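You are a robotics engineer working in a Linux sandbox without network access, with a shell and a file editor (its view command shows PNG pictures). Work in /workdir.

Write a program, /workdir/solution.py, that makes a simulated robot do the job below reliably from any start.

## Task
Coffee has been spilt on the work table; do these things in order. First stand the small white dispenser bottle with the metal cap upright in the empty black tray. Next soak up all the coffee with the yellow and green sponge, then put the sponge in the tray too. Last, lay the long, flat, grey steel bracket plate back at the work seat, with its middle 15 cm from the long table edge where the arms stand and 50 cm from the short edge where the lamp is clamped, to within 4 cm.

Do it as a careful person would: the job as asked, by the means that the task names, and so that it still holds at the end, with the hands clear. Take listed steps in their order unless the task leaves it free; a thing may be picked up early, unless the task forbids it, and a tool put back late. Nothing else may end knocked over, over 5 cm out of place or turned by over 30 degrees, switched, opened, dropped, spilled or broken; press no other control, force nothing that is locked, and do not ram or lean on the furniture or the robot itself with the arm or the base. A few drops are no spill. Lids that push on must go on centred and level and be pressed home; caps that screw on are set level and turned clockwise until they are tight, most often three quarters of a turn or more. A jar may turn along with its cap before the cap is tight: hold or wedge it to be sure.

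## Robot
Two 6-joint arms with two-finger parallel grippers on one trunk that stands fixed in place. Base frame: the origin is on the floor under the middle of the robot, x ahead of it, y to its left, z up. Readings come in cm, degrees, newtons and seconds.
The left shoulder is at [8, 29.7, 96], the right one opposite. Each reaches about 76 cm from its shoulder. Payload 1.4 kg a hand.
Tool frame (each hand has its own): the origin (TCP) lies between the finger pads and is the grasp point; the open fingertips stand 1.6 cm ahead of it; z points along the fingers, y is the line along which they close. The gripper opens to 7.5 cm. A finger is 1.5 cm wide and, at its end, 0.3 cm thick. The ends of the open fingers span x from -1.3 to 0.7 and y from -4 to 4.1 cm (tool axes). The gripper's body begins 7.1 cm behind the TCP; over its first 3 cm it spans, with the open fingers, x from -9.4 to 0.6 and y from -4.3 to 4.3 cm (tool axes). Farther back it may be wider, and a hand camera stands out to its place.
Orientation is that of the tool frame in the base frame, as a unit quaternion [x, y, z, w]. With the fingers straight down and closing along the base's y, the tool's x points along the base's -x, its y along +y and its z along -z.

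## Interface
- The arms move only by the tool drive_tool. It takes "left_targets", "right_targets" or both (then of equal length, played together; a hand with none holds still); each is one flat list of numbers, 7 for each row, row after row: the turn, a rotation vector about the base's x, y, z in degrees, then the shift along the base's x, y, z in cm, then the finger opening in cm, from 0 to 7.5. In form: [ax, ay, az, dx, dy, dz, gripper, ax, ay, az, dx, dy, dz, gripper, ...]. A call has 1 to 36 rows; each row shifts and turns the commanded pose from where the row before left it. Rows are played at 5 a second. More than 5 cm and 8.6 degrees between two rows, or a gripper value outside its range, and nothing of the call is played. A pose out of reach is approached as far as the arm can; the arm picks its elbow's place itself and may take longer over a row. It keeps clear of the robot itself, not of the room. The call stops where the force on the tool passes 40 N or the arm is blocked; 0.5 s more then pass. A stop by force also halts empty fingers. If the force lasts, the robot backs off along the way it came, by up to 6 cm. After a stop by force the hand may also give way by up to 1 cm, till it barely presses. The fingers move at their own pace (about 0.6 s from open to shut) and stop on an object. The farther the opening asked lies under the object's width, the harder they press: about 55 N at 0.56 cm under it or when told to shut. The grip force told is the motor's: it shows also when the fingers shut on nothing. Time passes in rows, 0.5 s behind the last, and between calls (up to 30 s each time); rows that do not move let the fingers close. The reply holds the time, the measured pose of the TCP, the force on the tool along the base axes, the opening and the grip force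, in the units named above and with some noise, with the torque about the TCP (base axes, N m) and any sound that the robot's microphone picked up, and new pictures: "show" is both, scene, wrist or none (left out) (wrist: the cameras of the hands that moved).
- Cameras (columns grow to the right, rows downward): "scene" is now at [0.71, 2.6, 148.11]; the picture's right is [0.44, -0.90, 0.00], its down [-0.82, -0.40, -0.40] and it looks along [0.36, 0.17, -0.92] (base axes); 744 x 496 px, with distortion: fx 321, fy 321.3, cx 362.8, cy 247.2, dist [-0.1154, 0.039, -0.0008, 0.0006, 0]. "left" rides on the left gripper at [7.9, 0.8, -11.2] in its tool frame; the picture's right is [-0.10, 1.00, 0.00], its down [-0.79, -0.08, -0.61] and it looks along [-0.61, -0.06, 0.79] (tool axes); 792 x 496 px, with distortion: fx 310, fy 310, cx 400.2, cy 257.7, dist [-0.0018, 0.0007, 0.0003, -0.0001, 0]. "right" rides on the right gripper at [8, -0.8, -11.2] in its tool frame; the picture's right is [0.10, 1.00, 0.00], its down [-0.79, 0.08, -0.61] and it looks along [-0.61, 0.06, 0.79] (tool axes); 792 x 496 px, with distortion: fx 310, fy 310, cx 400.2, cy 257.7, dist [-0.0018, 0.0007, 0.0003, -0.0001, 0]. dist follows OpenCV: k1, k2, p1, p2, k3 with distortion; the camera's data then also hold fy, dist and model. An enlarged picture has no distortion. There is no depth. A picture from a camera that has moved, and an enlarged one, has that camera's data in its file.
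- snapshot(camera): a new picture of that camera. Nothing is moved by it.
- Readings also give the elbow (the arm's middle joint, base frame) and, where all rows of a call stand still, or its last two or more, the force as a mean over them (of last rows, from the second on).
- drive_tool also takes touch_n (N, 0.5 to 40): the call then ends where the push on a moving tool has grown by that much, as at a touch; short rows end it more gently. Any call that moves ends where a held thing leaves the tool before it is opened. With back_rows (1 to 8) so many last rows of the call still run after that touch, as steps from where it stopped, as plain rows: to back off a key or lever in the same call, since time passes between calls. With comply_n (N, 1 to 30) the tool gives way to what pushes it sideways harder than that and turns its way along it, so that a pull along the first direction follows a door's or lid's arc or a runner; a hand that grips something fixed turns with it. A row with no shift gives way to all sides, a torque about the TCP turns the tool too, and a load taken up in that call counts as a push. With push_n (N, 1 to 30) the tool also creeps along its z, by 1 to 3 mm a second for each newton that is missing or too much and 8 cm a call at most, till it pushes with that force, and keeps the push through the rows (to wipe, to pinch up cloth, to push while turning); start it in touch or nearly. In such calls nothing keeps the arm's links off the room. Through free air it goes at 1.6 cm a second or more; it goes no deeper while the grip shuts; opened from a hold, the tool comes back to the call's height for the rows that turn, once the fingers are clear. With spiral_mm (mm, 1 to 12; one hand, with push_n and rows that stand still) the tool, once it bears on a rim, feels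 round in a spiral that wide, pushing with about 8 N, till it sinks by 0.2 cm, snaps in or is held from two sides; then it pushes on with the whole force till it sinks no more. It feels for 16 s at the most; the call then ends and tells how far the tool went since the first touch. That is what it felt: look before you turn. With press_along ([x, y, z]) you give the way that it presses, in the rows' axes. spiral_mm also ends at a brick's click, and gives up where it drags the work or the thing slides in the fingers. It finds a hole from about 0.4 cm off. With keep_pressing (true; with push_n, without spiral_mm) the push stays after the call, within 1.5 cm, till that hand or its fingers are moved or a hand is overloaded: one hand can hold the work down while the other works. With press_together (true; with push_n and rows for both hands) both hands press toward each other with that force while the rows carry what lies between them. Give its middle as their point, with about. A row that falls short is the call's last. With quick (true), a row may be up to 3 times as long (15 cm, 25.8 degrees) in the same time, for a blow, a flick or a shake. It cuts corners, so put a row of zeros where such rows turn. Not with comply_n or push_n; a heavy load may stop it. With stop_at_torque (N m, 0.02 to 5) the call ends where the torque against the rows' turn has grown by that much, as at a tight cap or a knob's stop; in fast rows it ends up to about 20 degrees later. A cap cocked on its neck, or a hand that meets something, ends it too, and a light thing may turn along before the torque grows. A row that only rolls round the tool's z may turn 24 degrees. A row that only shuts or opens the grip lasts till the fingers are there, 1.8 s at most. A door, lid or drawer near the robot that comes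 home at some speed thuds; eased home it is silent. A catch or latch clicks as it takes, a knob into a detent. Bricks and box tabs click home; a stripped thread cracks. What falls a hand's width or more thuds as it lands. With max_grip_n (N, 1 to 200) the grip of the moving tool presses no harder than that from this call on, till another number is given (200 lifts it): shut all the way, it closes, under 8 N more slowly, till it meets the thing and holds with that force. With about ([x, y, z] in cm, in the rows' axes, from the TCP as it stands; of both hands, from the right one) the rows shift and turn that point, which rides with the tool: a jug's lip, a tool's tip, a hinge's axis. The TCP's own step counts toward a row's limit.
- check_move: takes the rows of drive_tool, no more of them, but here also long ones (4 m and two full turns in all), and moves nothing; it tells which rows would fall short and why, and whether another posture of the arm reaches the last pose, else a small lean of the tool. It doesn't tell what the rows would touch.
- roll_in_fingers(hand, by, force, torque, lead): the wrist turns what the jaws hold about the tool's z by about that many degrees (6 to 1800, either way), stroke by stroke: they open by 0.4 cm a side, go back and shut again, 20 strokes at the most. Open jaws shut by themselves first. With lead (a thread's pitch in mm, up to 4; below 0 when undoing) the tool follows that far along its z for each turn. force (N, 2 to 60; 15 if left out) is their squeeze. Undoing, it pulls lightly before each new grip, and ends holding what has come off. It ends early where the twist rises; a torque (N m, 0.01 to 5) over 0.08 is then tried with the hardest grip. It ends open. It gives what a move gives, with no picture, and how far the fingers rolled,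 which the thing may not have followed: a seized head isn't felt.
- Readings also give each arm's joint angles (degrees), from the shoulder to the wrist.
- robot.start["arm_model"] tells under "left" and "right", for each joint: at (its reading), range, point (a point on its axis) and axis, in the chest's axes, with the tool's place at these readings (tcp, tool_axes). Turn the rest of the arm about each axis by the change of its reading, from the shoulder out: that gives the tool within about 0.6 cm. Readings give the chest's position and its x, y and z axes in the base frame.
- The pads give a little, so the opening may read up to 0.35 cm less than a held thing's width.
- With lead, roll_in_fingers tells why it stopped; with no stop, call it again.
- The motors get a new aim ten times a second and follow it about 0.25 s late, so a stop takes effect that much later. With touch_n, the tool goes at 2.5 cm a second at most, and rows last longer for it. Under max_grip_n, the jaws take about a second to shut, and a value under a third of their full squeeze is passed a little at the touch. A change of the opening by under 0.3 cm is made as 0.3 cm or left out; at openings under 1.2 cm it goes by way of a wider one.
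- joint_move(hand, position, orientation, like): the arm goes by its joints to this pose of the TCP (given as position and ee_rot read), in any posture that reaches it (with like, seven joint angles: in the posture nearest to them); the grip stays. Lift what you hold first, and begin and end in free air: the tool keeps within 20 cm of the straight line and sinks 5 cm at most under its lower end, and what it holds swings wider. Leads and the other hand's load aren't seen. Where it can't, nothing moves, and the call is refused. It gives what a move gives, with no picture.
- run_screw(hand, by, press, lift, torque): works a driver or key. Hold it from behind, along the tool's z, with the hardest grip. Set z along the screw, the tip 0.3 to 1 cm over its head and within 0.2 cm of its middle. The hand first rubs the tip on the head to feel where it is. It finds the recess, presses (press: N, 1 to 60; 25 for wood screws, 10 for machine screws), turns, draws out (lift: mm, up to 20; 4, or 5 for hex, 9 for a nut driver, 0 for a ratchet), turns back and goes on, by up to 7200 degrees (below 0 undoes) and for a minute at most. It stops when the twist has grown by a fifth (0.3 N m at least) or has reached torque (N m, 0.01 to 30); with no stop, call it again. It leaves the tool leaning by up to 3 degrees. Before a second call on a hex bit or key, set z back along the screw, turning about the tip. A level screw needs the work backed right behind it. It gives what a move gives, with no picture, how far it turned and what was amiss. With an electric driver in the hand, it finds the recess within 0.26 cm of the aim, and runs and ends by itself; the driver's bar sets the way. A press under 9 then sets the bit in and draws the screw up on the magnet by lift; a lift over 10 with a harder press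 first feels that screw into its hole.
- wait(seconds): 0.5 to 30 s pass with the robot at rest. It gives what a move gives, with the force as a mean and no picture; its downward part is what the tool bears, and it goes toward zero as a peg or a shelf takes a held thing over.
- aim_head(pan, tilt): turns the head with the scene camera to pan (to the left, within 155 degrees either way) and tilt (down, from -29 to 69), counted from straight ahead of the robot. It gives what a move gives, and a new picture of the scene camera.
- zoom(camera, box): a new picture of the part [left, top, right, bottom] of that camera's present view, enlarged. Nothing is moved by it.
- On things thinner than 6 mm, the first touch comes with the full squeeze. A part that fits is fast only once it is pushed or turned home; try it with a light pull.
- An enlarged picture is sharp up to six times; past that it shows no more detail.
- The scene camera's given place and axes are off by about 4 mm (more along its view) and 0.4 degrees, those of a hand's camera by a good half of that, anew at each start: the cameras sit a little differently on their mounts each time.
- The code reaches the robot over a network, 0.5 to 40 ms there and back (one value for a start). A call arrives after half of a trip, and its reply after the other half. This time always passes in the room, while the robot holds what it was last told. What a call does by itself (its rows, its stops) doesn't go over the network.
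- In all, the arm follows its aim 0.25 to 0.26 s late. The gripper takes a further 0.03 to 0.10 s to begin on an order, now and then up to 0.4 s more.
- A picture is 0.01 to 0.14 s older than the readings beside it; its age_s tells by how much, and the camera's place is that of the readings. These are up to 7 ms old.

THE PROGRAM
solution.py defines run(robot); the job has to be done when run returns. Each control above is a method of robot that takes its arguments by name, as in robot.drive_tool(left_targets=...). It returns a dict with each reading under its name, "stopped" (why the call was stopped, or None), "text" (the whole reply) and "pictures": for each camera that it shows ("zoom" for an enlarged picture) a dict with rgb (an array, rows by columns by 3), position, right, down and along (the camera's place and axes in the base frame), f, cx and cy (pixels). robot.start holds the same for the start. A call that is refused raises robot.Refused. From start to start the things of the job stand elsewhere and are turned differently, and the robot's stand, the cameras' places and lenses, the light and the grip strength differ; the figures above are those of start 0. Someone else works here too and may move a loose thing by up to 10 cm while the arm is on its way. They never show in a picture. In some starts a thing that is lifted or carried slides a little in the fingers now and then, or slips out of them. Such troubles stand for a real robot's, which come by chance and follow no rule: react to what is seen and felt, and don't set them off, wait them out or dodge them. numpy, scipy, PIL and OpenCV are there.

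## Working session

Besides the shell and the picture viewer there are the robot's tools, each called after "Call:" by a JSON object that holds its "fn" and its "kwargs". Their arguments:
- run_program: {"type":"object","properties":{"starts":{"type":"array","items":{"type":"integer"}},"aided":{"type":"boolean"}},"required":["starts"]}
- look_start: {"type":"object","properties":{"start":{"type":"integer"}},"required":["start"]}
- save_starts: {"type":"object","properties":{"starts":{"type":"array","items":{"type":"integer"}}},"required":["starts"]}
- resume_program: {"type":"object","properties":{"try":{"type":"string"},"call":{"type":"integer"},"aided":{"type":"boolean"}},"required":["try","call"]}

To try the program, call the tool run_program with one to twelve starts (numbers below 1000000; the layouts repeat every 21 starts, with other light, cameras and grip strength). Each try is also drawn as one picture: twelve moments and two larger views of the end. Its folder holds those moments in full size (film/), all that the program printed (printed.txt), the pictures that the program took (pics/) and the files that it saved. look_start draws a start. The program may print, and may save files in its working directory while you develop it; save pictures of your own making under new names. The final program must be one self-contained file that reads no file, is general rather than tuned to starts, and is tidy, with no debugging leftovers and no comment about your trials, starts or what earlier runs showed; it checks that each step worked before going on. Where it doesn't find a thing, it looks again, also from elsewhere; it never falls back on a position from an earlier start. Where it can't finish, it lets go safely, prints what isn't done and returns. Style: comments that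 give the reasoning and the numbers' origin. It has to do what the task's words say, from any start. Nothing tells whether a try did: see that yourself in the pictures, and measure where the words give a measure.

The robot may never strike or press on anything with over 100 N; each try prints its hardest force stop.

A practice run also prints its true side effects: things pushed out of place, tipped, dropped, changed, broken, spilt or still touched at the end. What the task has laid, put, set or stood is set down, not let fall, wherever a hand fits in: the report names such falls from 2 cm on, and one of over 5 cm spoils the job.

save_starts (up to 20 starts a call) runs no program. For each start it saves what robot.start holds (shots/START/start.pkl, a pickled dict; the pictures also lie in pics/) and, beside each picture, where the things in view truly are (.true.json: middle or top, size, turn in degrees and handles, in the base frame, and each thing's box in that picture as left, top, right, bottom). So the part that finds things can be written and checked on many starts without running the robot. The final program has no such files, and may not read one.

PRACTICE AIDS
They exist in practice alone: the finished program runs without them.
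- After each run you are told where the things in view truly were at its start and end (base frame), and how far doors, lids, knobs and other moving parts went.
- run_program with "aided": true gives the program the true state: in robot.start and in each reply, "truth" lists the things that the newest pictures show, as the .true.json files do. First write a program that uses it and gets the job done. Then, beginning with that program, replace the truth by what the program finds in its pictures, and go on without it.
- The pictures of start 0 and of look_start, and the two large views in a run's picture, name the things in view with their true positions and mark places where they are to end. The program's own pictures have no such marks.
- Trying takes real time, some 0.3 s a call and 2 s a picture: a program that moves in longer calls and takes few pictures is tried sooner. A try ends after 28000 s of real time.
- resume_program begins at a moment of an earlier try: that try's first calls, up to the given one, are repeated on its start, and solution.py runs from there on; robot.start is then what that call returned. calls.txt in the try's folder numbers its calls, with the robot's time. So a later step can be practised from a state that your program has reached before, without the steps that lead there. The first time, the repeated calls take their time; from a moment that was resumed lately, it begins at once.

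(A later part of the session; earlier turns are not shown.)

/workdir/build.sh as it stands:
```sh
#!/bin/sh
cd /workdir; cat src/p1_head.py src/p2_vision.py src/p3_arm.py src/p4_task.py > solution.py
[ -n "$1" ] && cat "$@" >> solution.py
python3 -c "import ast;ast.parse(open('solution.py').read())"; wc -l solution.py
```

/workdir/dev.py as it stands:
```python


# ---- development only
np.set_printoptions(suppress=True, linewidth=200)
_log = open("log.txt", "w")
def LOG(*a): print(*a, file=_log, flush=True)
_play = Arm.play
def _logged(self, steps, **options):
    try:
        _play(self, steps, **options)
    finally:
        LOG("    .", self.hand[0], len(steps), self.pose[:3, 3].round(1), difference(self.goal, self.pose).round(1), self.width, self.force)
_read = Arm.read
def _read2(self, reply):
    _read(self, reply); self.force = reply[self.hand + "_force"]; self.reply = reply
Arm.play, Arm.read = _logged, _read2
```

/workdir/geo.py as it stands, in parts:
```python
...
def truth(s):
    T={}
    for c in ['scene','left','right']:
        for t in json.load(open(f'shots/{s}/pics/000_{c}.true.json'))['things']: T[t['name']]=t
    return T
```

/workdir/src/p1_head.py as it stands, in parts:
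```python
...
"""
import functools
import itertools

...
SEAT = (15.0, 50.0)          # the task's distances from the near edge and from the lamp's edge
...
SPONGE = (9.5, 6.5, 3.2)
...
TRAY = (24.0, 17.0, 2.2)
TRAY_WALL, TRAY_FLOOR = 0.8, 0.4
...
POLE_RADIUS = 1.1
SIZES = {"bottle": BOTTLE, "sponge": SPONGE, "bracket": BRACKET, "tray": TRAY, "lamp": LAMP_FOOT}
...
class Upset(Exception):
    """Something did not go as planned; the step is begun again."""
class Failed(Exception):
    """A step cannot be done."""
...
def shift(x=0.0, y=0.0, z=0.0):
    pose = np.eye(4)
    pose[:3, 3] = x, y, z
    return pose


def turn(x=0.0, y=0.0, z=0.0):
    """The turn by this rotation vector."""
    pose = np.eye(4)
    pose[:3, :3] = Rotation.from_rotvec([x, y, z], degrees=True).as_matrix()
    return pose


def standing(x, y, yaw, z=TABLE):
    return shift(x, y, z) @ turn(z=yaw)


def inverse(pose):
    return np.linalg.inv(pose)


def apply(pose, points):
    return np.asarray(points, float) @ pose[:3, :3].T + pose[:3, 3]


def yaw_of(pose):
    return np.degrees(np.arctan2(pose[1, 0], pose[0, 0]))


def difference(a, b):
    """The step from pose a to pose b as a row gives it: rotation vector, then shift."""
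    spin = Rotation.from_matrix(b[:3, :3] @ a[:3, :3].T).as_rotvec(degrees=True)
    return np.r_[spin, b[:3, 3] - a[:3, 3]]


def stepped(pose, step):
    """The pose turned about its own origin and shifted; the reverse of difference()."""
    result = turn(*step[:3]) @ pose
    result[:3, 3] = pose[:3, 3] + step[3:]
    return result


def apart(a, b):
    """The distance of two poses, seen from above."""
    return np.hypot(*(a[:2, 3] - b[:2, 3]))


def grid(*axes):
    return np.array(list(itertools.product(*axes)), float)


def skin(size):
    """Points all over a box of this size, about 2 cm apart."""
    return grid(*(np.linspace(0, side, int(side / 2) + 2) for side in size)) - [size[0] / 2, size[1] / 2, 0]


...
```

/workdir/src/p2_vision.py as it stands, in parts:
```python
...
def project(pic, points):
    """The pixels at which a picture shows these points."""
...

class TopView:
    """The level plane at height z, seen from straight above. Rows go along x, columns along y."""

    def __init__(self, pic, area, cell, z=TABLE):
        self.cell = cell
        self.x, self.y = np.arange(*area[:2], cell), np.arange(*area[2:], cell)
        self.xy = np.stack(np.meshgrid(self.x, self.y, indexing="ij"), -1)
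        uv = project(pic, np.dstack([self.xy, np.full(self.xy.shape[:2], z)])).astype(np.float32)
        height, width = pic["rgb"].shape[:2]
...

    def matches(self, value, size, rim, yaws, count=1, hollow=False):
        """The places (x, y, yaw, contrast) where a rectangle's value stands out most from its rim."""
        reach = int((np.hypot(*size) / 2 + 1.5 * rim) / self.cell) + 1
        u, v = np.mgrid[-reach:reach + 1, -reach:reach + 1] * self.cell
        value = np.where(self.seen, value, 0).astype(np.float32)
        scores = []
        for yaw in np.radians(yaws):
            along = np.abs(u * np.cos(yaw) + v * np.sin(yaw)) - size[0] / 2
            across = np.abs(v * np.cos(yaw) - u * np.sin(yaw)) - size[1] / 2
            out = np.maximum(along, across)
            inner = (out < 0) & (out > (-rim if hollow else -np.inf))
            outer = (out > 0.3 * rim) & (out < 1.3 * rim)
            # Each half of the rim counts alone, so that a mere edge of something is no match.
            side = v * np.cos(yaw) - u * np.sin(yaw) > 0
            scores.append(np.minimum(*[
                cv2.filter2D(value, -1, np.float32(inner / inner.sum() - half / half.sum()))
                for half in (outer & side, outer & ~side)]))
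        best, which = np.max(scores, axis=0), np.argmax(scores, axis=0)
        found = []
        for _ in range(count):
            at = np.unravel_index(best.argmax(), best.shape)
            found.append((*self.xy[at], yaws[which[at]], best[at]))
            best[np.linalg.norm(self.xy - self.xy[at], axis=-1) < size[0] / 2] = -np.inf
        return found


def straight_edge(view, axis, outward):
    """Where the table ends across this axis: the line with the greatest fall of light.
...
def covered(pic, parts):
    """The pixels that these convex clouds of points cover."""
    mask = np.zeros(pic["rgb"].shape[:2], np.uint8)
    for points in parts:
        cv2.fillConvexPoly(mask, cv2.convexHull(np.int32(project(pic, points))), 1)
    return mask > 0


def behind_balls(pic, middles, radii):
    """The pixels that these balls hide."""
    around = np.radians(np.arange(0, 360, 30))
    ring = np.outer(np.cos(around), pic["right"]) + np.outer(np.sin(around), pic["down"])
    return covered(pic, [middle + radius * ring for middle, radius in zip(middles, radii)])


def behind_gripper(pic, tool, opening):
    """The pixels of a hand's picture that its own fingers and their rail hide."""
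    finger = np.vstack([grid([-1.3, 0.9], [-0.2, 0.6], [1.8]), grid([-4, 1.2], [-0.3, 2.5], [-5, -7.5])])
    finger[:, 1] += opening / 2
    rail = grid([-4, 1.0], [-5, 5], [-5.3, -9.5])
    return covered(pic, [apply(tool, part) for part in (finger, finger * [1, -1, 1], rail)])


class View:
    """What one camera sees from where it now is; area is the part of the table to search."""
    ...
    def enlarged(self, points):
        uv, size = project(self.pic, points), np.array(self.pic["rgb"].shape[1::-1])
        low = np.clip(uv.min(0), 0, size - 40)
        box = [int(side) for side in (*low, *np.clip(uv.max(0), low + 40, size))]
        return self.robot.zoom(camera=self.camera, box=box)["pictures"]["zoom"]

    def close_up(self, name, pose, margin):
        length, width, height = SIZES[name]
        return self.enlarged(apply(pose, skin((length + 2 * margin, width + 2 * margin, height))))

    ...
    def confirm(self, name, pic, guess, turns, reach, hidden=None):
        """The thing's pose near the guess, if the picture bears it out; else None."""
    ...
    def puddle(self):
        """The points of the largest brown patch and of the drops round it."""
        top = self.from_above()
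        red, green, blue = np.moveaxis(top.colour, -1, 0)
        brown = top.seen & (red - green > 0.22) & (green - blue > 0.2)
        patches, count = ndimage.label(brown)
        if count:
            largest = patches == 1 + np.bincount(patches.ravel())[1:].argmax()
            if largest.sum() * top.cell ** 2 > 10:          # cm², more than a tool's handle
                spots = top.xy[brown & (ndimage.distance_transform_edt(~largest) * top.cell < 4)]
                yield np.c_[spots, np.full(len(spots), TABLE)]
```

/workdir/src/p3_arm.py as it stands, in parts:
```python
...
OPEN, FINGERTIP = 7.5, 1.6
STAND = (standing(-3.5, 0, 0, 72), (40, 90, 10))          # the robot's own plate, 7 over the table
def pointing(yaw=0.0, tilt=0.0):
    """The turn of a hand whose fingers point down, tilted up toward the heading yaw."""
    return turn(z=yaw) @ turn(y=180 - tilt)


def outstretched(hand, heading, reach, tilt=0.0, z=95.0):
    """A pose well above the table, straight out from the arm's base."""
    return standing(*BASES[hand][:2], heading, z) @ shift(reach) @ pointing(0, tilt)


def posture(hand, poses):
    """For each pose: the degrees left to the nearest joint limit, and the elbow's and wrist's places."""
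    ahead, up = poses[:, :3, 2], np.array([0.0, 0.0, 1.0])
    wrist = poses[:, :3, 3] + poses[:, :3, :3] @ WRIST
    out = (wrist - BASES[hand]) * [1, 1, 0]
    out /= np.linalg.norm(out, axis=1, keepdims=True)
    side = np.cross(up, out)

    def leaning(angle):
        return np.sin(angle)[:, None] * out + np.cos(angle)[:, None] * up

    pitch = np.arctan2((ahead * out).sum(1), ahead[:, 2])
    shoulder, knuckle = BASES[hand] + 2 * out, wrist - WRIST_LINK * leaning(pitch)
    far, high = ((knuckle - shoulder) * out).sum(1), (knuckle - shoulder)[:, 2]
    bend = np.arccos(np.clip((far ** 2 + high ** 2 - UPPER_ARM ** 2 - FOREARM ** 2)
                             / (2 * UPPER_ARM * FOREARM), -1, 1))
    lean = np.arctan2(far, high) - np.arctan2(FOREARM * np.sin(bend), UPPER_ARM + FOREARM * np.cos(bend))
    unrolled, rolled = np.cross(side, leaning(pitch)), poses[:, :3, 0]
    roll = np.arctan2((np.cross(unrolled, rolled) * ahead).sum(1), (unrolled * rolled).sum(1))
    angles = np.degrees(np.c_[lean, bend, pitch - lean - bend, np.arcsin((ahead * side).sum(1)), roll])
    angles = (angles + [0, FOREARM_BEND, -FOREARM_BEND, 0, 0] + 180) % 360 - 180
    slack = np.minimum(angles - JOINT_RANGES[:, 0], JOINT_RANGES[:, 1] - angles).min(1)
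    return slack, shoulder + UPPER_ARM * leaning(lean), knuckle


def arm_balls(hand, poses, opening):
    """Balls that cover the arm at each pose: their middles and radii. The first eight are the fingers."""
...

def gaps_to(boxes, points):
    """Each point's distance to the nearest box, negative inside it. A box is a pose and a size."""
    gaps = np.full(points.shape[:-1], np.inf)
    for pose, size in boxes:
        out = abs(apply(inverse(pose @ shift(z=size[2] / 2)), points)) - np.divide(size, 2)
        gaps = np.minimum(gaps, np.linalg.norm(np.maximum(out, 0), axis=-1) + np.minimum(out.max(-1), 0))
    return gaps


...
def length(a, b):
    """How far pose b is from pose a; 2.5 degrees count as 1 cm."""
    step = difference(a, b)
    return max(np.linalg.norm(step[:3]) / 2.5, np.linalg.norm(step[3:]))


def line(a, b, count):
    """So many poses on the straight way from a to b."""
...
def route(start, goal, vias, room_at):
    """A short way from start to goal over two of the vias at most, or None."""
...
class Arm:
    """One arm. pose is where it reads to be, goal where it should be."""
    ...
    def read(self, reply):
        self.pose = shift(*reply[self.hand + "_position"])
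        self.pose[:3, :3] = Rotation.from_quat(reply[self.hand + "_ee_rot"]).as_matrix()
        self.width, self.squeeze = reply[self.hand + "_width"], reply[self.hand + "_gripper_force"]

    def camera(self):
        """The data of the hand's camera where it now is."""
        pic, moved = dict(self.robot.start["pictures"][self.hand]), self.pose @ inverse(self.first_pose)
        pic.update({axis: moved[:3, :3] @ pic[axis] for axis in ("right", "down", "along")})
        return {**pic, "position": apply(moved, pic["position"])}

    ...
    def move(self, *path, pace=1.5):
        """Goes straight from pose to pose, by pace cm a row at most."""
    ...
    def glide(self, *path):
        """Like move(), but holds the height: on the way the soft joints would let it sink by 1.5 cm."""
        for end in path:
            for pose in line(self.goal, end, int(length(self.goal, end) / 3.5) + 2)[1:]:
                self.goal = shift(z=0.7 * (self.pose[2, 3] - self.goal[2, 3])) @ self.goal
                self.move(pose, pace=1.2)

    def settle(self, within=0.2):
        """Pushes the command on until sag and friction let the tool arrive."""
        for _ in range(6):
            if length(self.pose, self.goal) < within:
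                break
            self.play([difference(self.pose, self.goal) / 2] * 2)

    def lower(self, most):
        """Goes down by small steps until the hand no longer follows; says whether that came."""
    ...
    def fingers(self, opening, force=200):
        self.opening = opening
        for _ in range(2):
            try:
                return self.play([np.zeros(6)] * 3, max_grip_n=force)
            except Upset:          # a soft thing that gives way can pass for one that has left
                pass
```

```bash
cd /workdir; cat > src/p4_plan.py <<'E'


# ------------------------------------------------------------------------------------ planning

LIFT = 4.2          # things are carried this high: 2 cm over the tray's rim, with little way to fall
HOVER = 9.0         # a grip begins and ends this far back along the fingers

# For each thing: the opening before the grip, the opening asked in the grip, and its force.
# The sponge is held by a fixed squeeze of 2.5 cm (about 9 N); shut on, it would pop out.
HOLD = {"bottle": (OPEN, 0.0, 35), "sponge": (OPEN, 4.0, 200), "bracket": (6.2, 0.0, 50)}


def grips(name):
    """The tool's poses in the thing's frame that grip it, each with a cost. Tilt is for reach."""
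    for tilt in range(0, 51, 5 if name == "bottle" else 10):
        tip = apply(pointing(0, tilt), [0.7, 0, FINGERTIP])          # the fingers' lowest corner
        if name == "bottle":          # by the body's flat sides, above its centre of mass
            for yaw, skew in itertools.product((0, 90, 180, 270), (0, -10, 10)):
                yield shift(z=5) @ pointing(yaw + skew, tilt), abs(tilt - 15) / 30 + abs(skew) / 12
        else:          # across the width; the tips just over the table, or on it for the thin plate
            place = shift(z=0.7 - tip[2]) if name == "sponge" else shift(-tip[0], 0, -tip[2])
            for yaw in (0, 180):
                yield turn(z=yaw) @ place @ pointing(0, tilt), tilt / 25


def worth(gap):
    """The merit of so much room. The first centimetre counts most, as that is what the arms are off by."""
    return 2 * np.log(np.clip(gap, 0.01, 3.5))


class Table:
    """What is known of the table and the things on it, and the plans that follow from it."""

    def __init__(self):
        self.near = self.right = None          # x of the edge by the arms, y of the edge by the lamp
        self.things = {}                       # the last seen pose of each thing
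        self.spill = None                      # the points of the table that the coffee covered

    @property
    def seat(self):
        return standing(self.near + SEAT[0], self.right + SEAT[1], 0)

    def in_place(self, name):
        if name == "bracket":          # of the 4 cm allowed, 1.5 are left for the camera's error
            return apart(self.things[name], self.seat) < 2.5
        points = apply(inverse(self.things["tray"]) @ self.things[name], skin(SIZES[name]))
        return (abs(points[:, :2]) < np.divide(TRAY[:2], 2)).all()

    def obstacles(self, but=None):
        boxes = [(pose, SIZES[name]) for name, pose in self.things.items() if name not in (but, "tray")]
        if "lamp" in self.things:
            boxes.append((self.things["lamp"], (2 * POLE_RADIUS, 2 * POLE_RADIUS, 60)))
        if "tray" in self.things:
            tray, (long, wide, high) = self.things["tray"], TRAY
            for side in (-0.5, 0.5):
                boxes += [(tray @ shift(x=side * (long - TRAY_WALL)), (TRAY_WALL, wide, high)),
                          (tray @ shift(y=side * (wide - TRAY_WALL)), (long, TRAY_WALL, high))]
        return boxes

    def room(self, hand, poses, name=None, grip=None):
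        """The arm's room at these poses, with the thing in this grip. Empty, it keeps over the small tools."""
        if name:
            load = apply(inverse(grip), skin(SIZES[name]))
            return room(hand, poses, SIZES[name][1], self.obstacles(name), load)
        return room(hand, poses, OPEN, [*self.obstacles(), (standing(60, 40, 0), (100, 200, 3.0))])

    def ease(self, hand, name, poses):
        """How well the open hand can come to these grips and leave them; minus infinity if it cannot."""
        ways = [poses, shift(z=LIFT) @ poses, poses @ shift(z=-HOVER / 2), poses @ shift(z=-HOVER)]
        slack = np.min([posture(hand, way)[0] for way in ways], axis=0)
        reached, has = slack > 2, np.zeros(len(poses))
        if reached.any():
            has[reached] = np.min([room(hand, way[reached], HOLD[name][0], self.obstacles(name))
                                   for way in ways], axis=0)
        return np.where(has > 0.4, worth(has) + np.minimum(slack, 30) / 30, -np.inf)

    def way(self, hand, start, goal, name=None, grip=None):
        """The poses of a free way, or None. A load rises only where there is no other way."""
        if name:
            choices = [[stepped(pose, [0, 0, yaw, x, y, z]) for pose in line(start, goal, 4)
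                        for x, y, yaw in grid([-8, -4, 0, 5], [-6, 0, 6], [-40, 0, 40])] for z in (0, 4)]
        else:
            choices = [[shift(*by) @ pose for pose in line(start, goal, 5)
                        for by in grid([-14, -7, 0, 7], [-7, 0, 7], [0, 7])]
                       + [outstretched(hand, heading, 21) for heading in range(-60, 61, 15)]]
        ways = (route(start, goal, vias, lambda poses: self.room(hand, poses, name, grip)) for vias in choices)
        return next(filter(None, ways), None)

    def places(self, name, poses, merits):
        """Of these places, those where the thing fits, with its room there added to their merit."""
        points = np.array([apply(pose, skin(SIZES[name])) for pose in poses])
        gaps = gaps_to([STAND, *self.obstacles(name)], points).min(1)
        return [(pose, merit + worth(gap)) for pose, merit, gap in zip(poses, merits, gaps) if gap > 0.7]

    def sponge_places(self):
        floor = self.things["tray"] @ shift(z=TRAY_FLOOR)
        spots = grid(np.arange(-6, 6.1, 1), [-2.5, 0, 2.5], range(0, 360, 15))
        return self.places("sponge", [floor @ standing(*spot, 0) for spot in spots], np.zeros(len(spots)))

    def bottle_places(self):
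        """The places at the tray's ends, each the better the more easily the sponge can go beside it."""
        places = []
        for x, y in grid([-6, 6], [-2.5, 0, 2.5]):
            spot = self.things["tray"] @ shift(x, y, TRAY_FLOOR)
            later = copy.copy(self)
            later.things = {**self.things, "bottle": spot}
            poses, merits = map(np.array, zip(*later.sponge_places()))
            outlook = max((merits + later.ease(hand, "sponge", poses @ grip)).max() - cost
                          for hand in BASES for grip, cost in list(grips("sponge"))[::2])
            poses = [spot @ turn(z=yaw) for yaw in range(0, 360, 15)]
            places += self.places("bottle", poses, [max(outlook, -40)] * len(poses))
        return places

    def bracket_places(self):
        spots = grid([-1.2, 0, 1.2], [-1.2, 0, 1.2], range(0, 360, 10))
        return self.places("bracket", [self.seat @ standing(*spot, 0) for spot in spots],
                           -np.hypot(spots[:, 0], spots[:, 1]))

    def stops(self, name, aim):
        """Free places on the bare strip along the near edge; the nearer to the aim, the better."""
        poses = [standing(self.near + x, self.right + y, yaw)
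                 for x, y, yaw in grid([12, 18, 24], range(20, 69, 6), range(0, 360, 30))]
        if name == "bottle":          # it is moved while the coffee is still there
            poses = [pose for pose in poses if np.linalg.norm(self.spill - pose[:3, 3], axis=1).min() > 7]
        return self.places(name, poses, [-20 - apart(pose, aim) / 10 for pose in poses])

    def destinations(self, name):
        """The places where the thing is to go. Far less wanted: stops on the way, to change the grip."""
        aim = self.seat if name == "bracket" else self.things["tray"]
        return getattr(self, name + "_places")() + self.stops(name, aim)

    def ranked(self, hand, name, start, grip, places):
        """The best few of the places that the hand reaches from start with this grip, with their merits."""
        poses, merits = map(np.array, zip(*places))
        merits = merits + self.ease(hand, name, poses @ grip)
        # The farther the thing has to be turned, the harder it is to find a way for it.
        merits -= Rotation.from_matrix((poses @ grip)[:, :3, :3] @ start[:3, :3].T).magnitude() / 2
        return [(merits[k], poses[k]) for k in np.argsort(-merits)[:4] if merits[k] > -np.inf]

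    def takes(self, name):
        """The hands and grips that can take the thing and bring it to its place, the best first."""
        thing, places, plans = self.things[name], self.destinations(name), []
        options, costs = map(np.array, zip(*grips(name)))
        for hand in BASES:
            merits = 1.5 * self.ease(hand, name, thing @ options) - costs
            plans += [(merits[k] + more, hand, options[k], place)
                      for k in np.argsort(-merits)[:20] if merits[k] > -np.inf
                      for more, place in self.ranked(hand, name, thing @ options[k], options[k], places)[:1]]
        for _, hand, grip, place in sorted(plans, key=lambda plan: -plan[0])[:12]:
            if (self.way(hand, PARKED[hand], thing @ grip @ shift(z=-HOVER))
                    and self.way(hand, shift(z=LIFT) @ thing @ grip, shift(z=LIFT) @ place @ grip, name, grip)):
                yield hand, grip

    def lanes_at(self, hand, grip, spots, yaw):
        """The tool's way that sweeps the sponge, so turned, over the spots; and the share that it covers."""
        frame = standing(*spots.mean(0)[:2], yaw)
        across, along, _ = apply(inverse(frame), spots).T
        # The sponge goes broadside on and 2.2 cm past the rim; lanes overlap by 4 cm at least.
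        half = max(np.ptp(across) / 2 - SPONGE[0] / 2 + 2.2, 0)
        middles = across.min() + np.ptp(across) / 2 + np.linspace(-half, half, int(np.ceil(half / 2.75)) + 1)
        way, swept = [], np.zeros(len(spots), bool)
        for number, middle in enumerate(middles):
            ends = along[abs(across - middle) < SPONGE[0] / 2]
            for stop in np.linspace(ends.min() - 1, ends.max() + 1, 9)[::(-1) ** number] if len(ends) else ():
                # Where the tray or the bracket is near, the lane swerves round it.
                sides = middle + np.array(sorted(np.arange(-3, 3.1, 0.5), key=abs))
                poses = [frame @ shift(side, stop) @ grip for side in sides]
                free = self.room(hand, poses, "sponge", grip) > 1
                if free.any():
                    way.append(poses[free.argmax()])
                    swept |= ((abs(across - sides[free.argmax()]) < SPONGE[0] / 2 - 1)
                              & (abs(along - stop) < SPONGE[1] / 2 - 1))
        return way, swept.mean()

    def lanes(self, hand, grip, spots):
        """The best of these ways, and its share: one that covers all, is short and leaves room."""
        best = (-np.inf, None, 0.0)
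        for yaw in range(0, 360, 15):
            way, share = self.lanes_at(hand, grip, spots, yaw)
            links = np.array([pose for a, b in zip(way, way[1:]) for pose in line(a, b, 4)])
            rooms = self.room(hand, links, "sponge", grip) if len(links) else np.zeros(1)
            if rooms.min() > 0.3:
                slack = min(posture(hand, links)[0].min(), 60)
                merit = 100 * share + worth(rooms).mean() + slack / 30 - len(way) / 9
                best = max(best, (merit, way, share), key=lambda plan: plan[0])
        return best[1:]
E
cat > src/p5_task.py <<'E'


# ------------------------------------------------------------------------------------- the job

PRESS = 0.9         # the sponge is sent this far into the table; the soft arm makes about 5 N of it
TRIES = 8           # for each step


def level(pose):
    """The pose of a thing that stands on the table, without the tilt and height that it seems to have."""
    return standing(*pose[:2, 3], yaw_of(pose))


class Job:
    def __init__(self, robot):
        self.robot, self.table = robot, Table()
        self.arms = {hand: Arm(robot, hand) for hand in BASES}
        self.head = self.scene = None          # the head's angles, and the scene camera's data there
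        self.area = None                       # the part of the table that is searched
        # The arm that holds something, what it holds, and the tool's pose in that thing's frame.
        self.arm = self.held = self.grip = None
        self.skew = None                       # how that thing seemed tilted and raised when it stood level

    # ----------------------------------------------------------------------------- moving about

    def travel(self, arm, goal):
        laden = arm is self.arm
        way = self.table.way(arm.hand, arm.goal, goal, *((self.held, self.grip) if laden else ()))
        if way is None:
            raise Upset("the %s hand has no free way" % arm.hand)
        if laden:
            arm.glide(*way)
        else:
            arm.move(*way, pace=3.0)

    def park(self):
        for hand, pose in PARKED.items():
            if length(self.arms[hand].goal, pose) > 0.1:
                self.travel(self.arms[hand], pose)

    # ---------------------------------------------------------------------------------- looking

    def turn_head(self, pan=8, tilt=58):
        """The scene camera's view; by default all of the work area lies in it."""
        if self.head != (pan, tilt):
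            self.head, self.scene = (pan, tilt), self.robot.aim_head(pan=pan, tilt=tilt)["pictures"]["scene"]
        return View(self.robot, "scene", self.scene, self.area)

    def table_edge(self, heads, area, axis):
        for head in heads:
            ends, fall = straight_edge(TopView(self.turn_head(*head).pic, area, 0.25), axis, -1)
            LOG("edge", axis, ends.round(1).tolist(), round(fall, 2))
            if fall > 0.2:
                return ends[:, axis].mean()
        raise Failed("an edge of the table is not to be seen")

    def measure_table(self):
        """Finds the two edges that the work seat is measured from."""
        right, left = self.arms["right"], self.arms["left"]
        # The lamp's place is not known yet. Drawn in along itself first, the arm swings inside it.
        x, y, _ = right.pose[:3, 3] - BASES["right"]
        right.move(outstretched("right", np.degrees(np.arctan2(y, x)), 21), pace=3)
        # The stand may hide the near edge. It shows to the stand's left once the upper arm leans forward.
        left.move(shift(z=95 - left.goal[2, 3]) @ left.goal, outstretched("left", 0, 52, 25), pace=3)
        self.table.near = self.table_edge([(70, 60), (50, 62), (85, 55)], (5, 32, 54, 92), 0)
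        self.park()
        self.table.right = self.table_edge([(8, 58), (-15, 58), (-30, 50)], (26, 90, -50, -12), 1)
        self.area = (self.table.near - 2, 78, self.table.right, 52)          # as far as the arms reach
        LOG("seat", self.table.seat[:2, 3].round(1))

    def viewpoints(self):
        """The scene camera in three directions, then each hand's camera from over the table."""
        for head in ((8, 58), (-12, 52), (25, 52)):
            yield self.turn_head(*head)
        for hand, heading in (("left", -15), ("right", 35)):
            arm = self.arms[hand]
            self.travel(arm, outstretched(hand, heading, 42, 45, 112))
            yield View(self.robot, hand, arm.camera(), self.area)
            self.park()

    def survey(self, names=("tray", "bottle", "sponge", "bracket")):
        """Finds these things anew."""
        self.park()
        missing = list(names)
        for view in self.viewpoints():
            for name in missing[:]:
                found = next((found for found in getattr(view, name)() if found is not None), None)
                if found is None:
                    continue
                missing.remove(name)
                if name == "puddle":
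                    self.table.spill = found
                else:
                    self.table.things[name] = level(found)
                    LOG("found", name, found[:3, 3].round(1), round(yaw_of(found)))
            if not missing:
                return self.park()
        raise Failed("not to be found: " + ", ".join(missing))

    def sight(self, arm, name, guess, reach, turns=(-4, 0, 4)):
        """The thing's pose as the hand's camera sees it, in the frame of the readings, or None."""
        view = View(self.robot, arm.hand, arm.camera(), None)
        pic = view.close_up(name, guess, reach + 0.5)
        pose = view.confirm(name, pic, guess, turns, reach, behind_gripper(pic, arm.pose, arm.width))
        LOG("  sight", pose is not None and difference(guess, pose).round(1))
        return pose if pose is not None and length(pose, guess) < reach + 2 else None

    def tray_stayed(self):
        """Looks past the laden arm whether the tray is still where it was; notes where it is."""
        view, before = self.turn_head(), self.table.things["tray"]
        pic = view.close_up("tray", before, 11)
        hidden = behind_arm(pic, self.arm.hand, self.arm.pose)
        for turns, reach in (((0,), 1), (range(-30, 31, 3), 11)):
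            pose = view.confirm("tray", pic, before, turns, reach, hidden)
            if pose is not None:
                LOG("  tray", difference(before, pose).round(1))
                if length(pose, before) < 1:
                    return True
                self.table.things["tray"] = level(pose)
                return False
        raise Upset("the tray is no longer to be seen")

    # ---------------------------------------------------------------------------------- handling

    def take(self, name, takes):
        """Grips the thing in the first of these ways and lifts it.

        The hand's camera checks its place at each step of the way in.
        """
        hand, grip = next(takes, (None, None))
        if hand is None:
            raise Failed("no hand has room to take the " + name)
        arm, pose, (wide, narrow, force) = self.arms[hand], self.table.things[name], HOLD[name]
        arm.opening = wide
        LOG("take", name, arm.hand, round(np.degrees(np.arccos(-grip[2, 2]))))
        self.travel(arm, pose @ grip @ shift(z=-HOVER))
        for back in (6.0, 3.0, 1.0 if name == "bracket" else 0.0, None):
            pose = self.sight(arm, name, pose, 2.5 if back == 6.0 else 1.0)
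            if pose is None:
                raise Upset("the %s is no longer where it was" % name)
            if back is not None:
                arm.move(pose @ grip @ shift(z=-back), pace=1.0)
                arm.settle()
        if name == "bracket":          # both fingertips have to bear on the table
            arm.move(pose @ grip, pace=0.5)
            arm.lower(1.6)
            arm.move(shift(z=-0.4) @ arm.goal)
        LOG("  at", difference(arm.pose, pose @ grip).round(2))
        arm.fingers(narrow, force)
        self.arm, self.held, self.skew = arm, name, inverse(level(pose)) @ pose
        self.grip = inverse(level(pose)) @ arm.pose
        self.check_hold()
        arm.move(shift(z=LIFT) @ arm.pose, pace=0.7)
        arm.settle(0.5)
        self.check_hold()

    def holds(self):
        """Whether the fingers have the thing as they should."""
        if self.held == "sponge":
            return self.arm.squeeze > 3
        return abs(self.arm.width - SIZES[self.held][1]) < 0.7

    def check_hold(self):
        LOG("  hold", self.arm.width, self.arm.squeeze)
        if not self.holds():
            raise Upset("the %s is not in the fingers" % self.held)

    def note_slide(self):
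        """Sees how a rigid thing now sits in the fingers, since it may have slid."""
        if self.held != "sponge":
            arm = self.arm
            pose = self.sight(arm, self.held, arm.pose @ inverse(self.grip) @ self.skew, 2.5, (0,))
            if pose is not None:
                self.grip = self.skew @ inverse(pose) @ arm.pose

    def carry(self, places):
        """Carries what is held to the best of these places, and holds it over that."""
        arm, name = self.arm, self.held
        self.note_slide()
        for _, place in self.table.ranked(arm.hand, name, arm.goal, self.grip, places):
            if self.table.way(arm.hand, arm.goal, shift(z=LIFT) @ place @ self.grip, name, self.grip):
                LOG("carry", name, place[:3, 3].round(1), round(yaw_of(place)))
                self.travel(arm, shift(z=LIFT) @ place @ self.grip)
                self.check_hold()
                return place
        raise Upset("there is no way to a place for the " + name)

    def set_down(self, place):
        arm = self.arm
        self.note_slide()
        arm.move(shift(z=2) @ place @ self.grip, pace=0.7)
        arm.settle(0.3)
        self.table.things[self.held] = place
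        arm.move(place @ self.grip, pace=0.7)
        self.let_go()

    def put(self):
        """Takes what is held to where it belongs."""
        for _ in range(3):
            place = self.carry(self.table.destinations(self.held))
            if self.held == "bracket" or self.tray_stayed():
                return self.set_down(place)
        raise Upset("the tray does not stay in its place")

    def let_go(self):
        """Lowers the hand until what it may hold is borne, opens it and backs away."""
        arm, name = self.arm, self.held
        if arm.squeeze > 3 and arm.width > 1:
            touched = arm.lower(LIFT + 3)
            LOG("  lowered", touched, round(arm.pose[2, 3] - self.grip[2, 3], 2))
        arm.fingers(HOLD[name][0])
        self.arm = self.held = self.grip = None
        arm.move(arm.pose @ shift(z=-HOVER), pace=1.0)

    def recover(self):
        """After an upset: sets down what is still held at a free place, and takes the hands clear."""
        if self.held:
            self.arm.fingers(*HOLD[self.held][1:])          # lets the fingers come to rest
            if self.holds():
                self.set_down(self.carry(self.table.stops(self.held, self.arm.pose)))
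            else:
                self.let_go()
        for arm in self.arms.values():
            for _ in range(3):
                if self.table.room(arm.hand, [arm.pose])[0] < 1:
                    arm.move(arm.pose @ shift(z=-3), pace=1.0)

    # ----------------------------------------------------------------------------------- wiping

    def sweep(self, spots):
        """Wipes over the spots, there and back, and lifts the sponge again."""
        arm = self.arm
        way, share = self.table.lanes(arm.hand, self.grip, spots)
        if way is None:
            raise Upset("there is no room to wipe")
        LOG("lanes", len(way), round(share, 3), round(yaw_of(way[0] @ inverse(self.grip))))
        self.travel(arm, shift(z=LIFT) @ way[0])
        arm.move(shift(z=1.5) @ way[0], pace=0.7)
        arm.settle(0.3)
        arm.move(shift(z=-PRESS) @ way[0], pace=0.7)
        for leg in (way, way[::-1]):
            arm.move(*(shift(z=-PRESS) @ pose for pose in leg), pace=0.8)
            LOG("  swept", difference(leg[-1], arm.pose).round(1))
            self.check_hold()
        arm.move(shift(z=LIFT) @ way[0], pace=0.7)
        arm.settle(0.5)

    def inspect(self):
        """Holds the sponge aside and returns the colours of the table where the coffee was."""
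        view, spill = self.turn_head(), self.table.spill
        cols, rows = np.int32(project(view.pic, spill)).T
        self.carry([(pose, merit) for pose, merit in self.table.stops("sponge", self.table.seat)
                    if not behind_arm(view.pic, self.arm.hand, shift(z=LIFT) @ pose @ self.grip)[rows, cols].any()
                    and np.linalg.norm(spill - pose[:3, 3], axis=1).min() > 8])
        low, high = spill.min(0) - 4, spill.max(0) + 4
        top = TopView(view.enlarged(spill + [[[-4, -4, 0]], [[4, 4, 0]]]), (low[0], high[0], low[1], high[1]), 0.25)
        return top.at(spill)

    # ------------------------------------------------------------------------------------ steps

    def bring(self, name):
        """One go at bringing a thing to its place; says whether it already is there."""
        if self.held != name:
            self.survey()
            if self.table.in_place(name):
                return True
            self.take(name, self.table.takes(name))
        self.put()
        return False

    def wipe(self):
        """One go at soaking up the coffee; says whether it is gone."""
        self.survey()
        table = self.table
        self.take("sponge", ((hand, grip) for hand, grip in table.takes("sponge")
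                             if table.lanes(hand, grip, table.spill)[1] > 0.97))
        spots, before = table.spill, None
        for _ in range(6):
            self.sweep(spots)
            colour = self.inspect()
            tint = colour[:, 0] - colour[:, 2]
            LOG("brown", coffee_brown(colour).sum(), np.percentile(tint, [50, 90, 99, 100]).round(2), before is not None and np.percentile(before - tint, [1, 50, 99, 100]).round(2))
            # The table has old stains of its own. The coffee is gone when nothing is dark brown
            # and one more wipe takes off no more than the grain of the picture.
            if before is not None and not coffee_brown(colour).any() and np.percentile(before - tint, 99.5) < 0.06:
                return True
            before = tint
        raise Upset("some coffee is left")

    def repeat(self, step, *arguments):
        """Does a step until it finds itself done."""
        for _ in range(TRIES):
            try:
                if step(*arguments):
                    return
            except Upset as upset:
                print("Beginning the step again:", upset)
                LOG("UPSET", upset)
                self.recover()
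        raise Failed("too many tries")


def run(robot):
    job = Job(robot)
    job.measure_table()
    job.survey(("lamp", "puddle"))
    job.repeat(job.bring, "bottle")
    job.repeat(job.wipe)
    job.repeat(job.bring, "sponge")
    job.repeat(job.bring, "bracket")
E
rm src/p4_task.py; sed -i 's#src/p4_task.py#src/p4_plan.py src/p5_task.py#' build.sh
python3 - <<'E'
s=open('src/p1_head.py').read(); s=s.replace("import functools\n","import copy\nimport functools\n"); open('src/p1_head.py','w').write(s)
s=open('src/p2_vision.py').read()
a=s.index('def behind_balls'); b=s.index('def behind_gripper'); s=s[:a]+s[b:]
s=s.replace('''class TopView:''','''def coffee_brown(colour):
    """Whether a colour, relative to the table's, is that of coffee; yellow is as green as it is red."""
    return (colour[..., 0] - colour[..., 1] > 0.22) & (colour[..., 1] - colour[..., 2] > 0.2)


class TopView:''')
s=s.replace('''    def matches(self,''','''    def at(self, points):
        """The colours at these points."""
        rows, cols = np.int32(np.round((points[:, :2] - self.xy[0, 0]) / self.cell)).T
        return self.colour[rows, cols]

    def matches(self,''')
s=s.replace('''        red, green, blue = np.moveaxis(top.colour, -1, 0)
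        brown = top.seen & (red - green > 0.22) & (green - blue > 0.2)
''','''        brown = top.seen & coffee_brown(top.colour)
''')
s=s.replace("uv, size = project(self.pic, points), np.array","uv, size = project(self.pic, points).reshape(-1, 2), np.array")
open('src/p2_vision.py','w').write(s)
s=open('src/p3_arm.py').read()
s=s.replace('''def posture(hand''','''# Where the hands wait, out of the scene camera's way.
PARKED = {"right": outstretched("right", -50, 21), "left": outstretched("left", 47, 42, 10)}


def posture(hand''')
s=s.replace('''def gaps_to(''','''def behind_arm(pic, hand, pose):
    """The pixels that the arm hides at this pose, with 1 cm to spare."""
    middles, radii = arm_balls(hand, pose[None], OPEN)
    around = np.radians(np.arange(0, 360, 30))
    ring = np.outer(np.cos(around), pic["right"]) + np.outer(np.sin(around), pic["down"])
    return covered(pic, [middle + (radius + 1) * ring for middle, radius in zip(middles[0], radii)])


def gaps_to(''')
open('src/p3_arm.py','w').write(s)
E
cat > t_plan.py <<'E'
import sys,time,pickle
exec(''.join(open(f'src/{f}.py').read() for f in ('p1_head','p2_vision','p3_arm','p4_plan','p5_task')))
from geo import truth
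LOG=lambda *a:None
def setup(s):
    class R: start=pickle.load(open(f'shots/{s}/start.pkl','rb'))
    J=Job(R); B=J.table; T=truth(s); gl=T['stained table front']['top']; B.near,B.right=gl[0]-11,gl[1]-47
    B.things['lamp']=standing(B.near+31,B.right+3,0)
    P=grid(np.arange(-5.2,5.3,.5),np.arange(-7.5,7.6,.5),[0]); B.spill=P[(P[:,0]/5.25)**2+(P[:,1]/7.5)**2<1]+B.seat[:3,3]+[-2,-2,0]
    for n,k,d in (('bottle','alcohol dispenser',0),('tray','black parts tray',0),('bracket','steel bracket',90)):
        if k in T: B.things[n]=standing(*T[k]['centre'][:2],T[k]['yaw']+d)
    if 'sponge' in T:
        c=np.array(T['sponge']['corners']); e=max((c[0]-c[3],c[0]-c[1]),key=np.linalg.norm); B.things['sponge']=standing(*T['sponge']['centre'][:2],np.degrees(np.arctan2(e[1],e[0])))
    for a in J.arms.values():
        def mv(*p,pace=0,a=a): a.goal=a.pose=p[-1]; J.n.append(len(p))
        a.move=a.glide=mv
    J.n=[]; J.arms['right'].goal=outstretched('right',-50,21); J.park(); J.note_slide=J.check_hold=lambda:None
    return J
def tl(g): return round(np.degrees(np.arccos(-g[2,2])))
def has(B,hand,name,H): return room(hand,[H,shift(z=LIFT)@H,H@shift(z=-4.5),H@shift(z=-9)],HOLD[name][0],B.obstacles(name)).min()
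def sim(J,name):
    out=''; B=J.table
    for hop in range(3):
        t0=time.time(); J.n=[]; tk=B.takes(name)
        if name=='sponge' and hop==0: tk=((h,g) for h,g in tk if B.lanes(h,g,B.spill)[1]>.97)
        hand,g=next(tk,(None,None))
        if hand is None: raise Failed(out+'no take')
        arm=J.arms[hand]; h1=has(B,hand,name,B.things[name]@g)
        arm.opening=HOLD[name][0]; J.travel(arm,B.things[name]@g@shift(z=-HOVER)); arm.goal=shift(z=LIFT)@B.things[name]@g; J.arm,J.held,J.grip=arm,name,g; arm.width=SIZES[name][1]
        if name=='sponge' and hop==0:
            w,sh=B.lanes(hand,g,B.spill); J.travel(arm,shift(z=LIFT)@w[0]); out+=f'W{len(w)},{sh:.2f} '
        p=J.carry(B.destinations(name)); B.things[name]=p; J.arm=J.held=None; arm.goal=p@g@shift(z=-HOVER); J.park()
        gp=gaps_to(B.obstacles(name),apply(p,skin(SIZES[name]))).min()
        out+=f'{name[:3]} {hand[0]}{tl(g)} {h1:.1f}/{has(B,hand,name,p@g):.1f}/{gp:.1f} {"".join(map(str,J.n))} {time.time()-t0:.0f}s|'
        if B.in_place(name): break
    return out
def whole(J):
    o=''
    for n in ('bottle','sponge','bracket'):
        try: o+=sim(J,n)
        except (Upset,Failed) as e: o+=f'{n} FAIL {e!r} | '; J.arm=J.held=None
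    return o
if __name__=='__main__':
  for s in range(21): print(s,whole(setup(s)),flush=True)
E
python3 t_plan.py
```

```text
0 bot l45 3.1/3.3/2.4 111 4s|W27,1.00 spo l20 7.8/2.5/2.4 1111 4s|bra l20 7.1/5.1/4.2 131 2s|
1 bot l35 5.9/3.9/2.4 111 4s|W24,1.00 spo l30 3.9/3.0/2.4 1311 4s|bra l10 4.0/3.7/3.9 111 0s|
2 bot r40 1.4/4.0/2.4 311 3s|W26,1.00 spo l30 3.7/3.0/2.5 1111 4s|bra r20 3.7/4.0/7.9 131 1s|
3 bot r25 1.3/3.8/2.4 133 5s|W18,1.00 spo l10 8.6/1.5/3.0 1111 3s|bra l10 3.8/4.0/5.8 111 0s|
4 bot r35 4.0/3.9/2.4 111 3s|W18,1.00 spo l20 6.5/1.6/2.9 1311 4s|bra l10 5.3/2.0/3.3 111 0s|
5 bot r35 2.6/3.9/2.4 311 5s|W21,1.00 spo l30 5.6/3.0/2.4 1111 4s|bra r0 4.3/4.1/6.5 131 1s|
6 bot r35 3.6/2.3/2.4 111 4s|W27,1.00 spo l30 5.6/5.5/4.1 1111 3s|spo r30 5.1/3.0/1.8 133 3s|bra r0 6.8/6.0/9.8 111 0s|
7 bot r20 2.3/2.1/2.4 333 3s|W22,1.00 spo l30 5.6/3.0/2.4 1111 3s|bra l10 4.1/6.0/9.4 111 1s|
8 bot r30 7.2/2.2/2.4 111 3s|W18,1.00 spo l0 7.1/2.5/2.0 1331 5s|bra l20 6.5/2.2/3.5 111 0s|
9 bot l45 3.9/3.3/2.4 111 5s|W18,1.00 spo l20 7.8/2.5/2.4 1311 4s|bra l0 5.8/3.8/5.8 111 0s|
10 bot r35 1.5/3.9/2.4 311 4s|W18,1.00 spo l0 5.0/2.1/2.5 1331 5s|bra l20 7.1/5.6/3.6 131 2s|
11 bot r45 4.0/4.0/1.8 311 3s|W27,1.00 spo l40 2.5/3.1/1.2 1331 4s|bra r30 4.9/4.9/3.5 131 1s|
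12 bot r30 1.4/2.2/2.4 311 3s|W27,1.00 spo l30 5.6/3.0/1.8 1111 3s|bra l0 3.8/7.6/7.0 111 0s|
13 bot l30 3.7/3.9/2.4 111 4s|W21,1.00 spo l20 3.0/2.5/2.4 1311 3s|bra l0 4.9/2.9/3.6 111 0s|
14 bot r50 3.2/2.6/1.8 311 3s|W27,1.00 spo l30 5.6/1.4/2.9 1111 3s|bra r10 3.5/3.6/12.5 111 0s|
15 bot l35 4.8/3.9/2.4 111 5s|W18,0.97 spo l20 7.8/2.5/2.4 1311 4s|bra l20 4.3/1.9/3.3 111 0s|
16 bot r35 4.1/3.9/2.4 113 4s|W21,1.00 spo l20 4.3/2.5/2.4 1111 3s|bra r0 4.4/3.5/9.5 111 0s|
17 bot l45 4.5/3.3/2.4 111 4s|W16,1.00 spo l0 8.3/1.5/2.9 1311 4s|bra l10 4.5/3.4/5.9 111 0s|
18 bot l25 4.3/3.9/2.4 111 6s|sponge FAIL Failed('no take') | bra l0 4.3/2.2/2.9 111 0s|
19 bot r35 1.2/2.3/2.4 111 2s|W18,1.00 spo l30 5.6/1.6/2.9 1311 4s|bra l20 6.4/7.1/6.1 111 0s|
20 bot r50 3.2/2.5/2.4 111 2s|W18,1.00 spo l30 5.6/0.8/0.8 1133 4s|bra r30 4.9/4.9/4.3 111 0s|
```

```bash
cd /workdir; python3 - <<'E'
s=open('src/p4_plan.py').read()
s=s.replace('''    def room(self, hand, poses, name=None, grip=None):
        """The arm's room at these poses, with the thing in this grip. Empty, it keeps over the small tools."""
        if name:
            load = apply(inverse(grip), skin(SIZES[name]))
''','''    def room(self, hand, poses, name=None, grip=None, give=0.0):
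        """The arm's room at these poses, with the thing in this grip, whose sides may give by so much.

        An empty hand keeps 3 cm over the table, where small tools lie about.
        """
        if name:
            load = apply(inverse(grip), skin(np.subtract(SIZES[name], [2 * give, 2 * give, 0])))
''')
s=s.replace("def lanes_at(self, hand, grip, spots, yaw):","def lanes_at(self, hand, grip, spots, give, yaw):").replace('free = self.room(hand, poses, "sponge", grip) > 1','free = self.room(hand, poses, "sponge", grip, give) > 1')
s=s.replace("def lanes(self, hand, grip, spots):","def lanes(self, hand, grip, spots, give=0.0):").replace("self.lanes_at(hand, grip, spots, yaw)","self.lanes_at(hand, grip, spots, give, yaw)").replace('rooms = self.room(hand, links, "sponge", grip) if','rooms = self.room(hand, links, "sponge", grip, give) if')
s+='''
    def wiping_takes(self):
        """The takes of the sponge, first those with which it gets at all of the coffee."""
        for least in (0.98, 0.92, 0.5):
            yield from (take for take in self.takes("sponge") if self.lanes(*take, self.spill)[1] > least)
'''
open('src/p4_plan.py','w').write(s)
s=open('src/p5_task.py').read()
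s=s.replace('''        table = self.table
        self.take("sponge", ((hand, grip) for hand, grip in table.takes("sponge")
                             if table.lanes(hand, grip, table.spill)[1] > 0.97))
        spots, before = table.spill, None
        for _ in range(6):
            self.sweep(spots)
''','''        self.take("sponge", self.table.wiping_takes())
        give, before = 0.0, None
        for _ in range(6):
            self.sweep(give)
''').replace('''            before = tint
''','''            before = tint
            if coffee_brown(colour).any():          # go closer to whatever the lanes swerved round
                give = min(give + 0.7, 2.1)
''').replace('''    def sweep(self, spots):
        """Wipes over the spots,''','''    def sweep(self, give):
        """Wipes over the spill,''').replace("self.table.lanes(arm.hand, self.grip, spots)","self.table.lanes(arm.hand, self.grip, self.table.spill, give)")
open('src/p5_task.py','w').write(s)
s=open('t_plan.py').read().replace("tk=((h,g) for h,g in tk if B.lanes(h,g,B.spill)[1]>.97)","tk=B.wiping_takes()"); open('t_plan.py','w').write(s)
E
cat > res.py <<'E'
import sys,glob,re
for d in sorted(glob.glob(f'runs/{sys.argv[1]}_*')):
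    L=open(d+'/log.txt').read().splitlines(); pat=sys.argv[2] if len(sys.argv)>2 else r'^(seat|take|carry|UPSET|lanes|brown)|False$|tray \[|lowered'
    print('==',d); print('\n'.join(l[:150] for l in L if re.search(pat,l)))
E
./build.sh dev.py
```

```text
1226 solution.py
```

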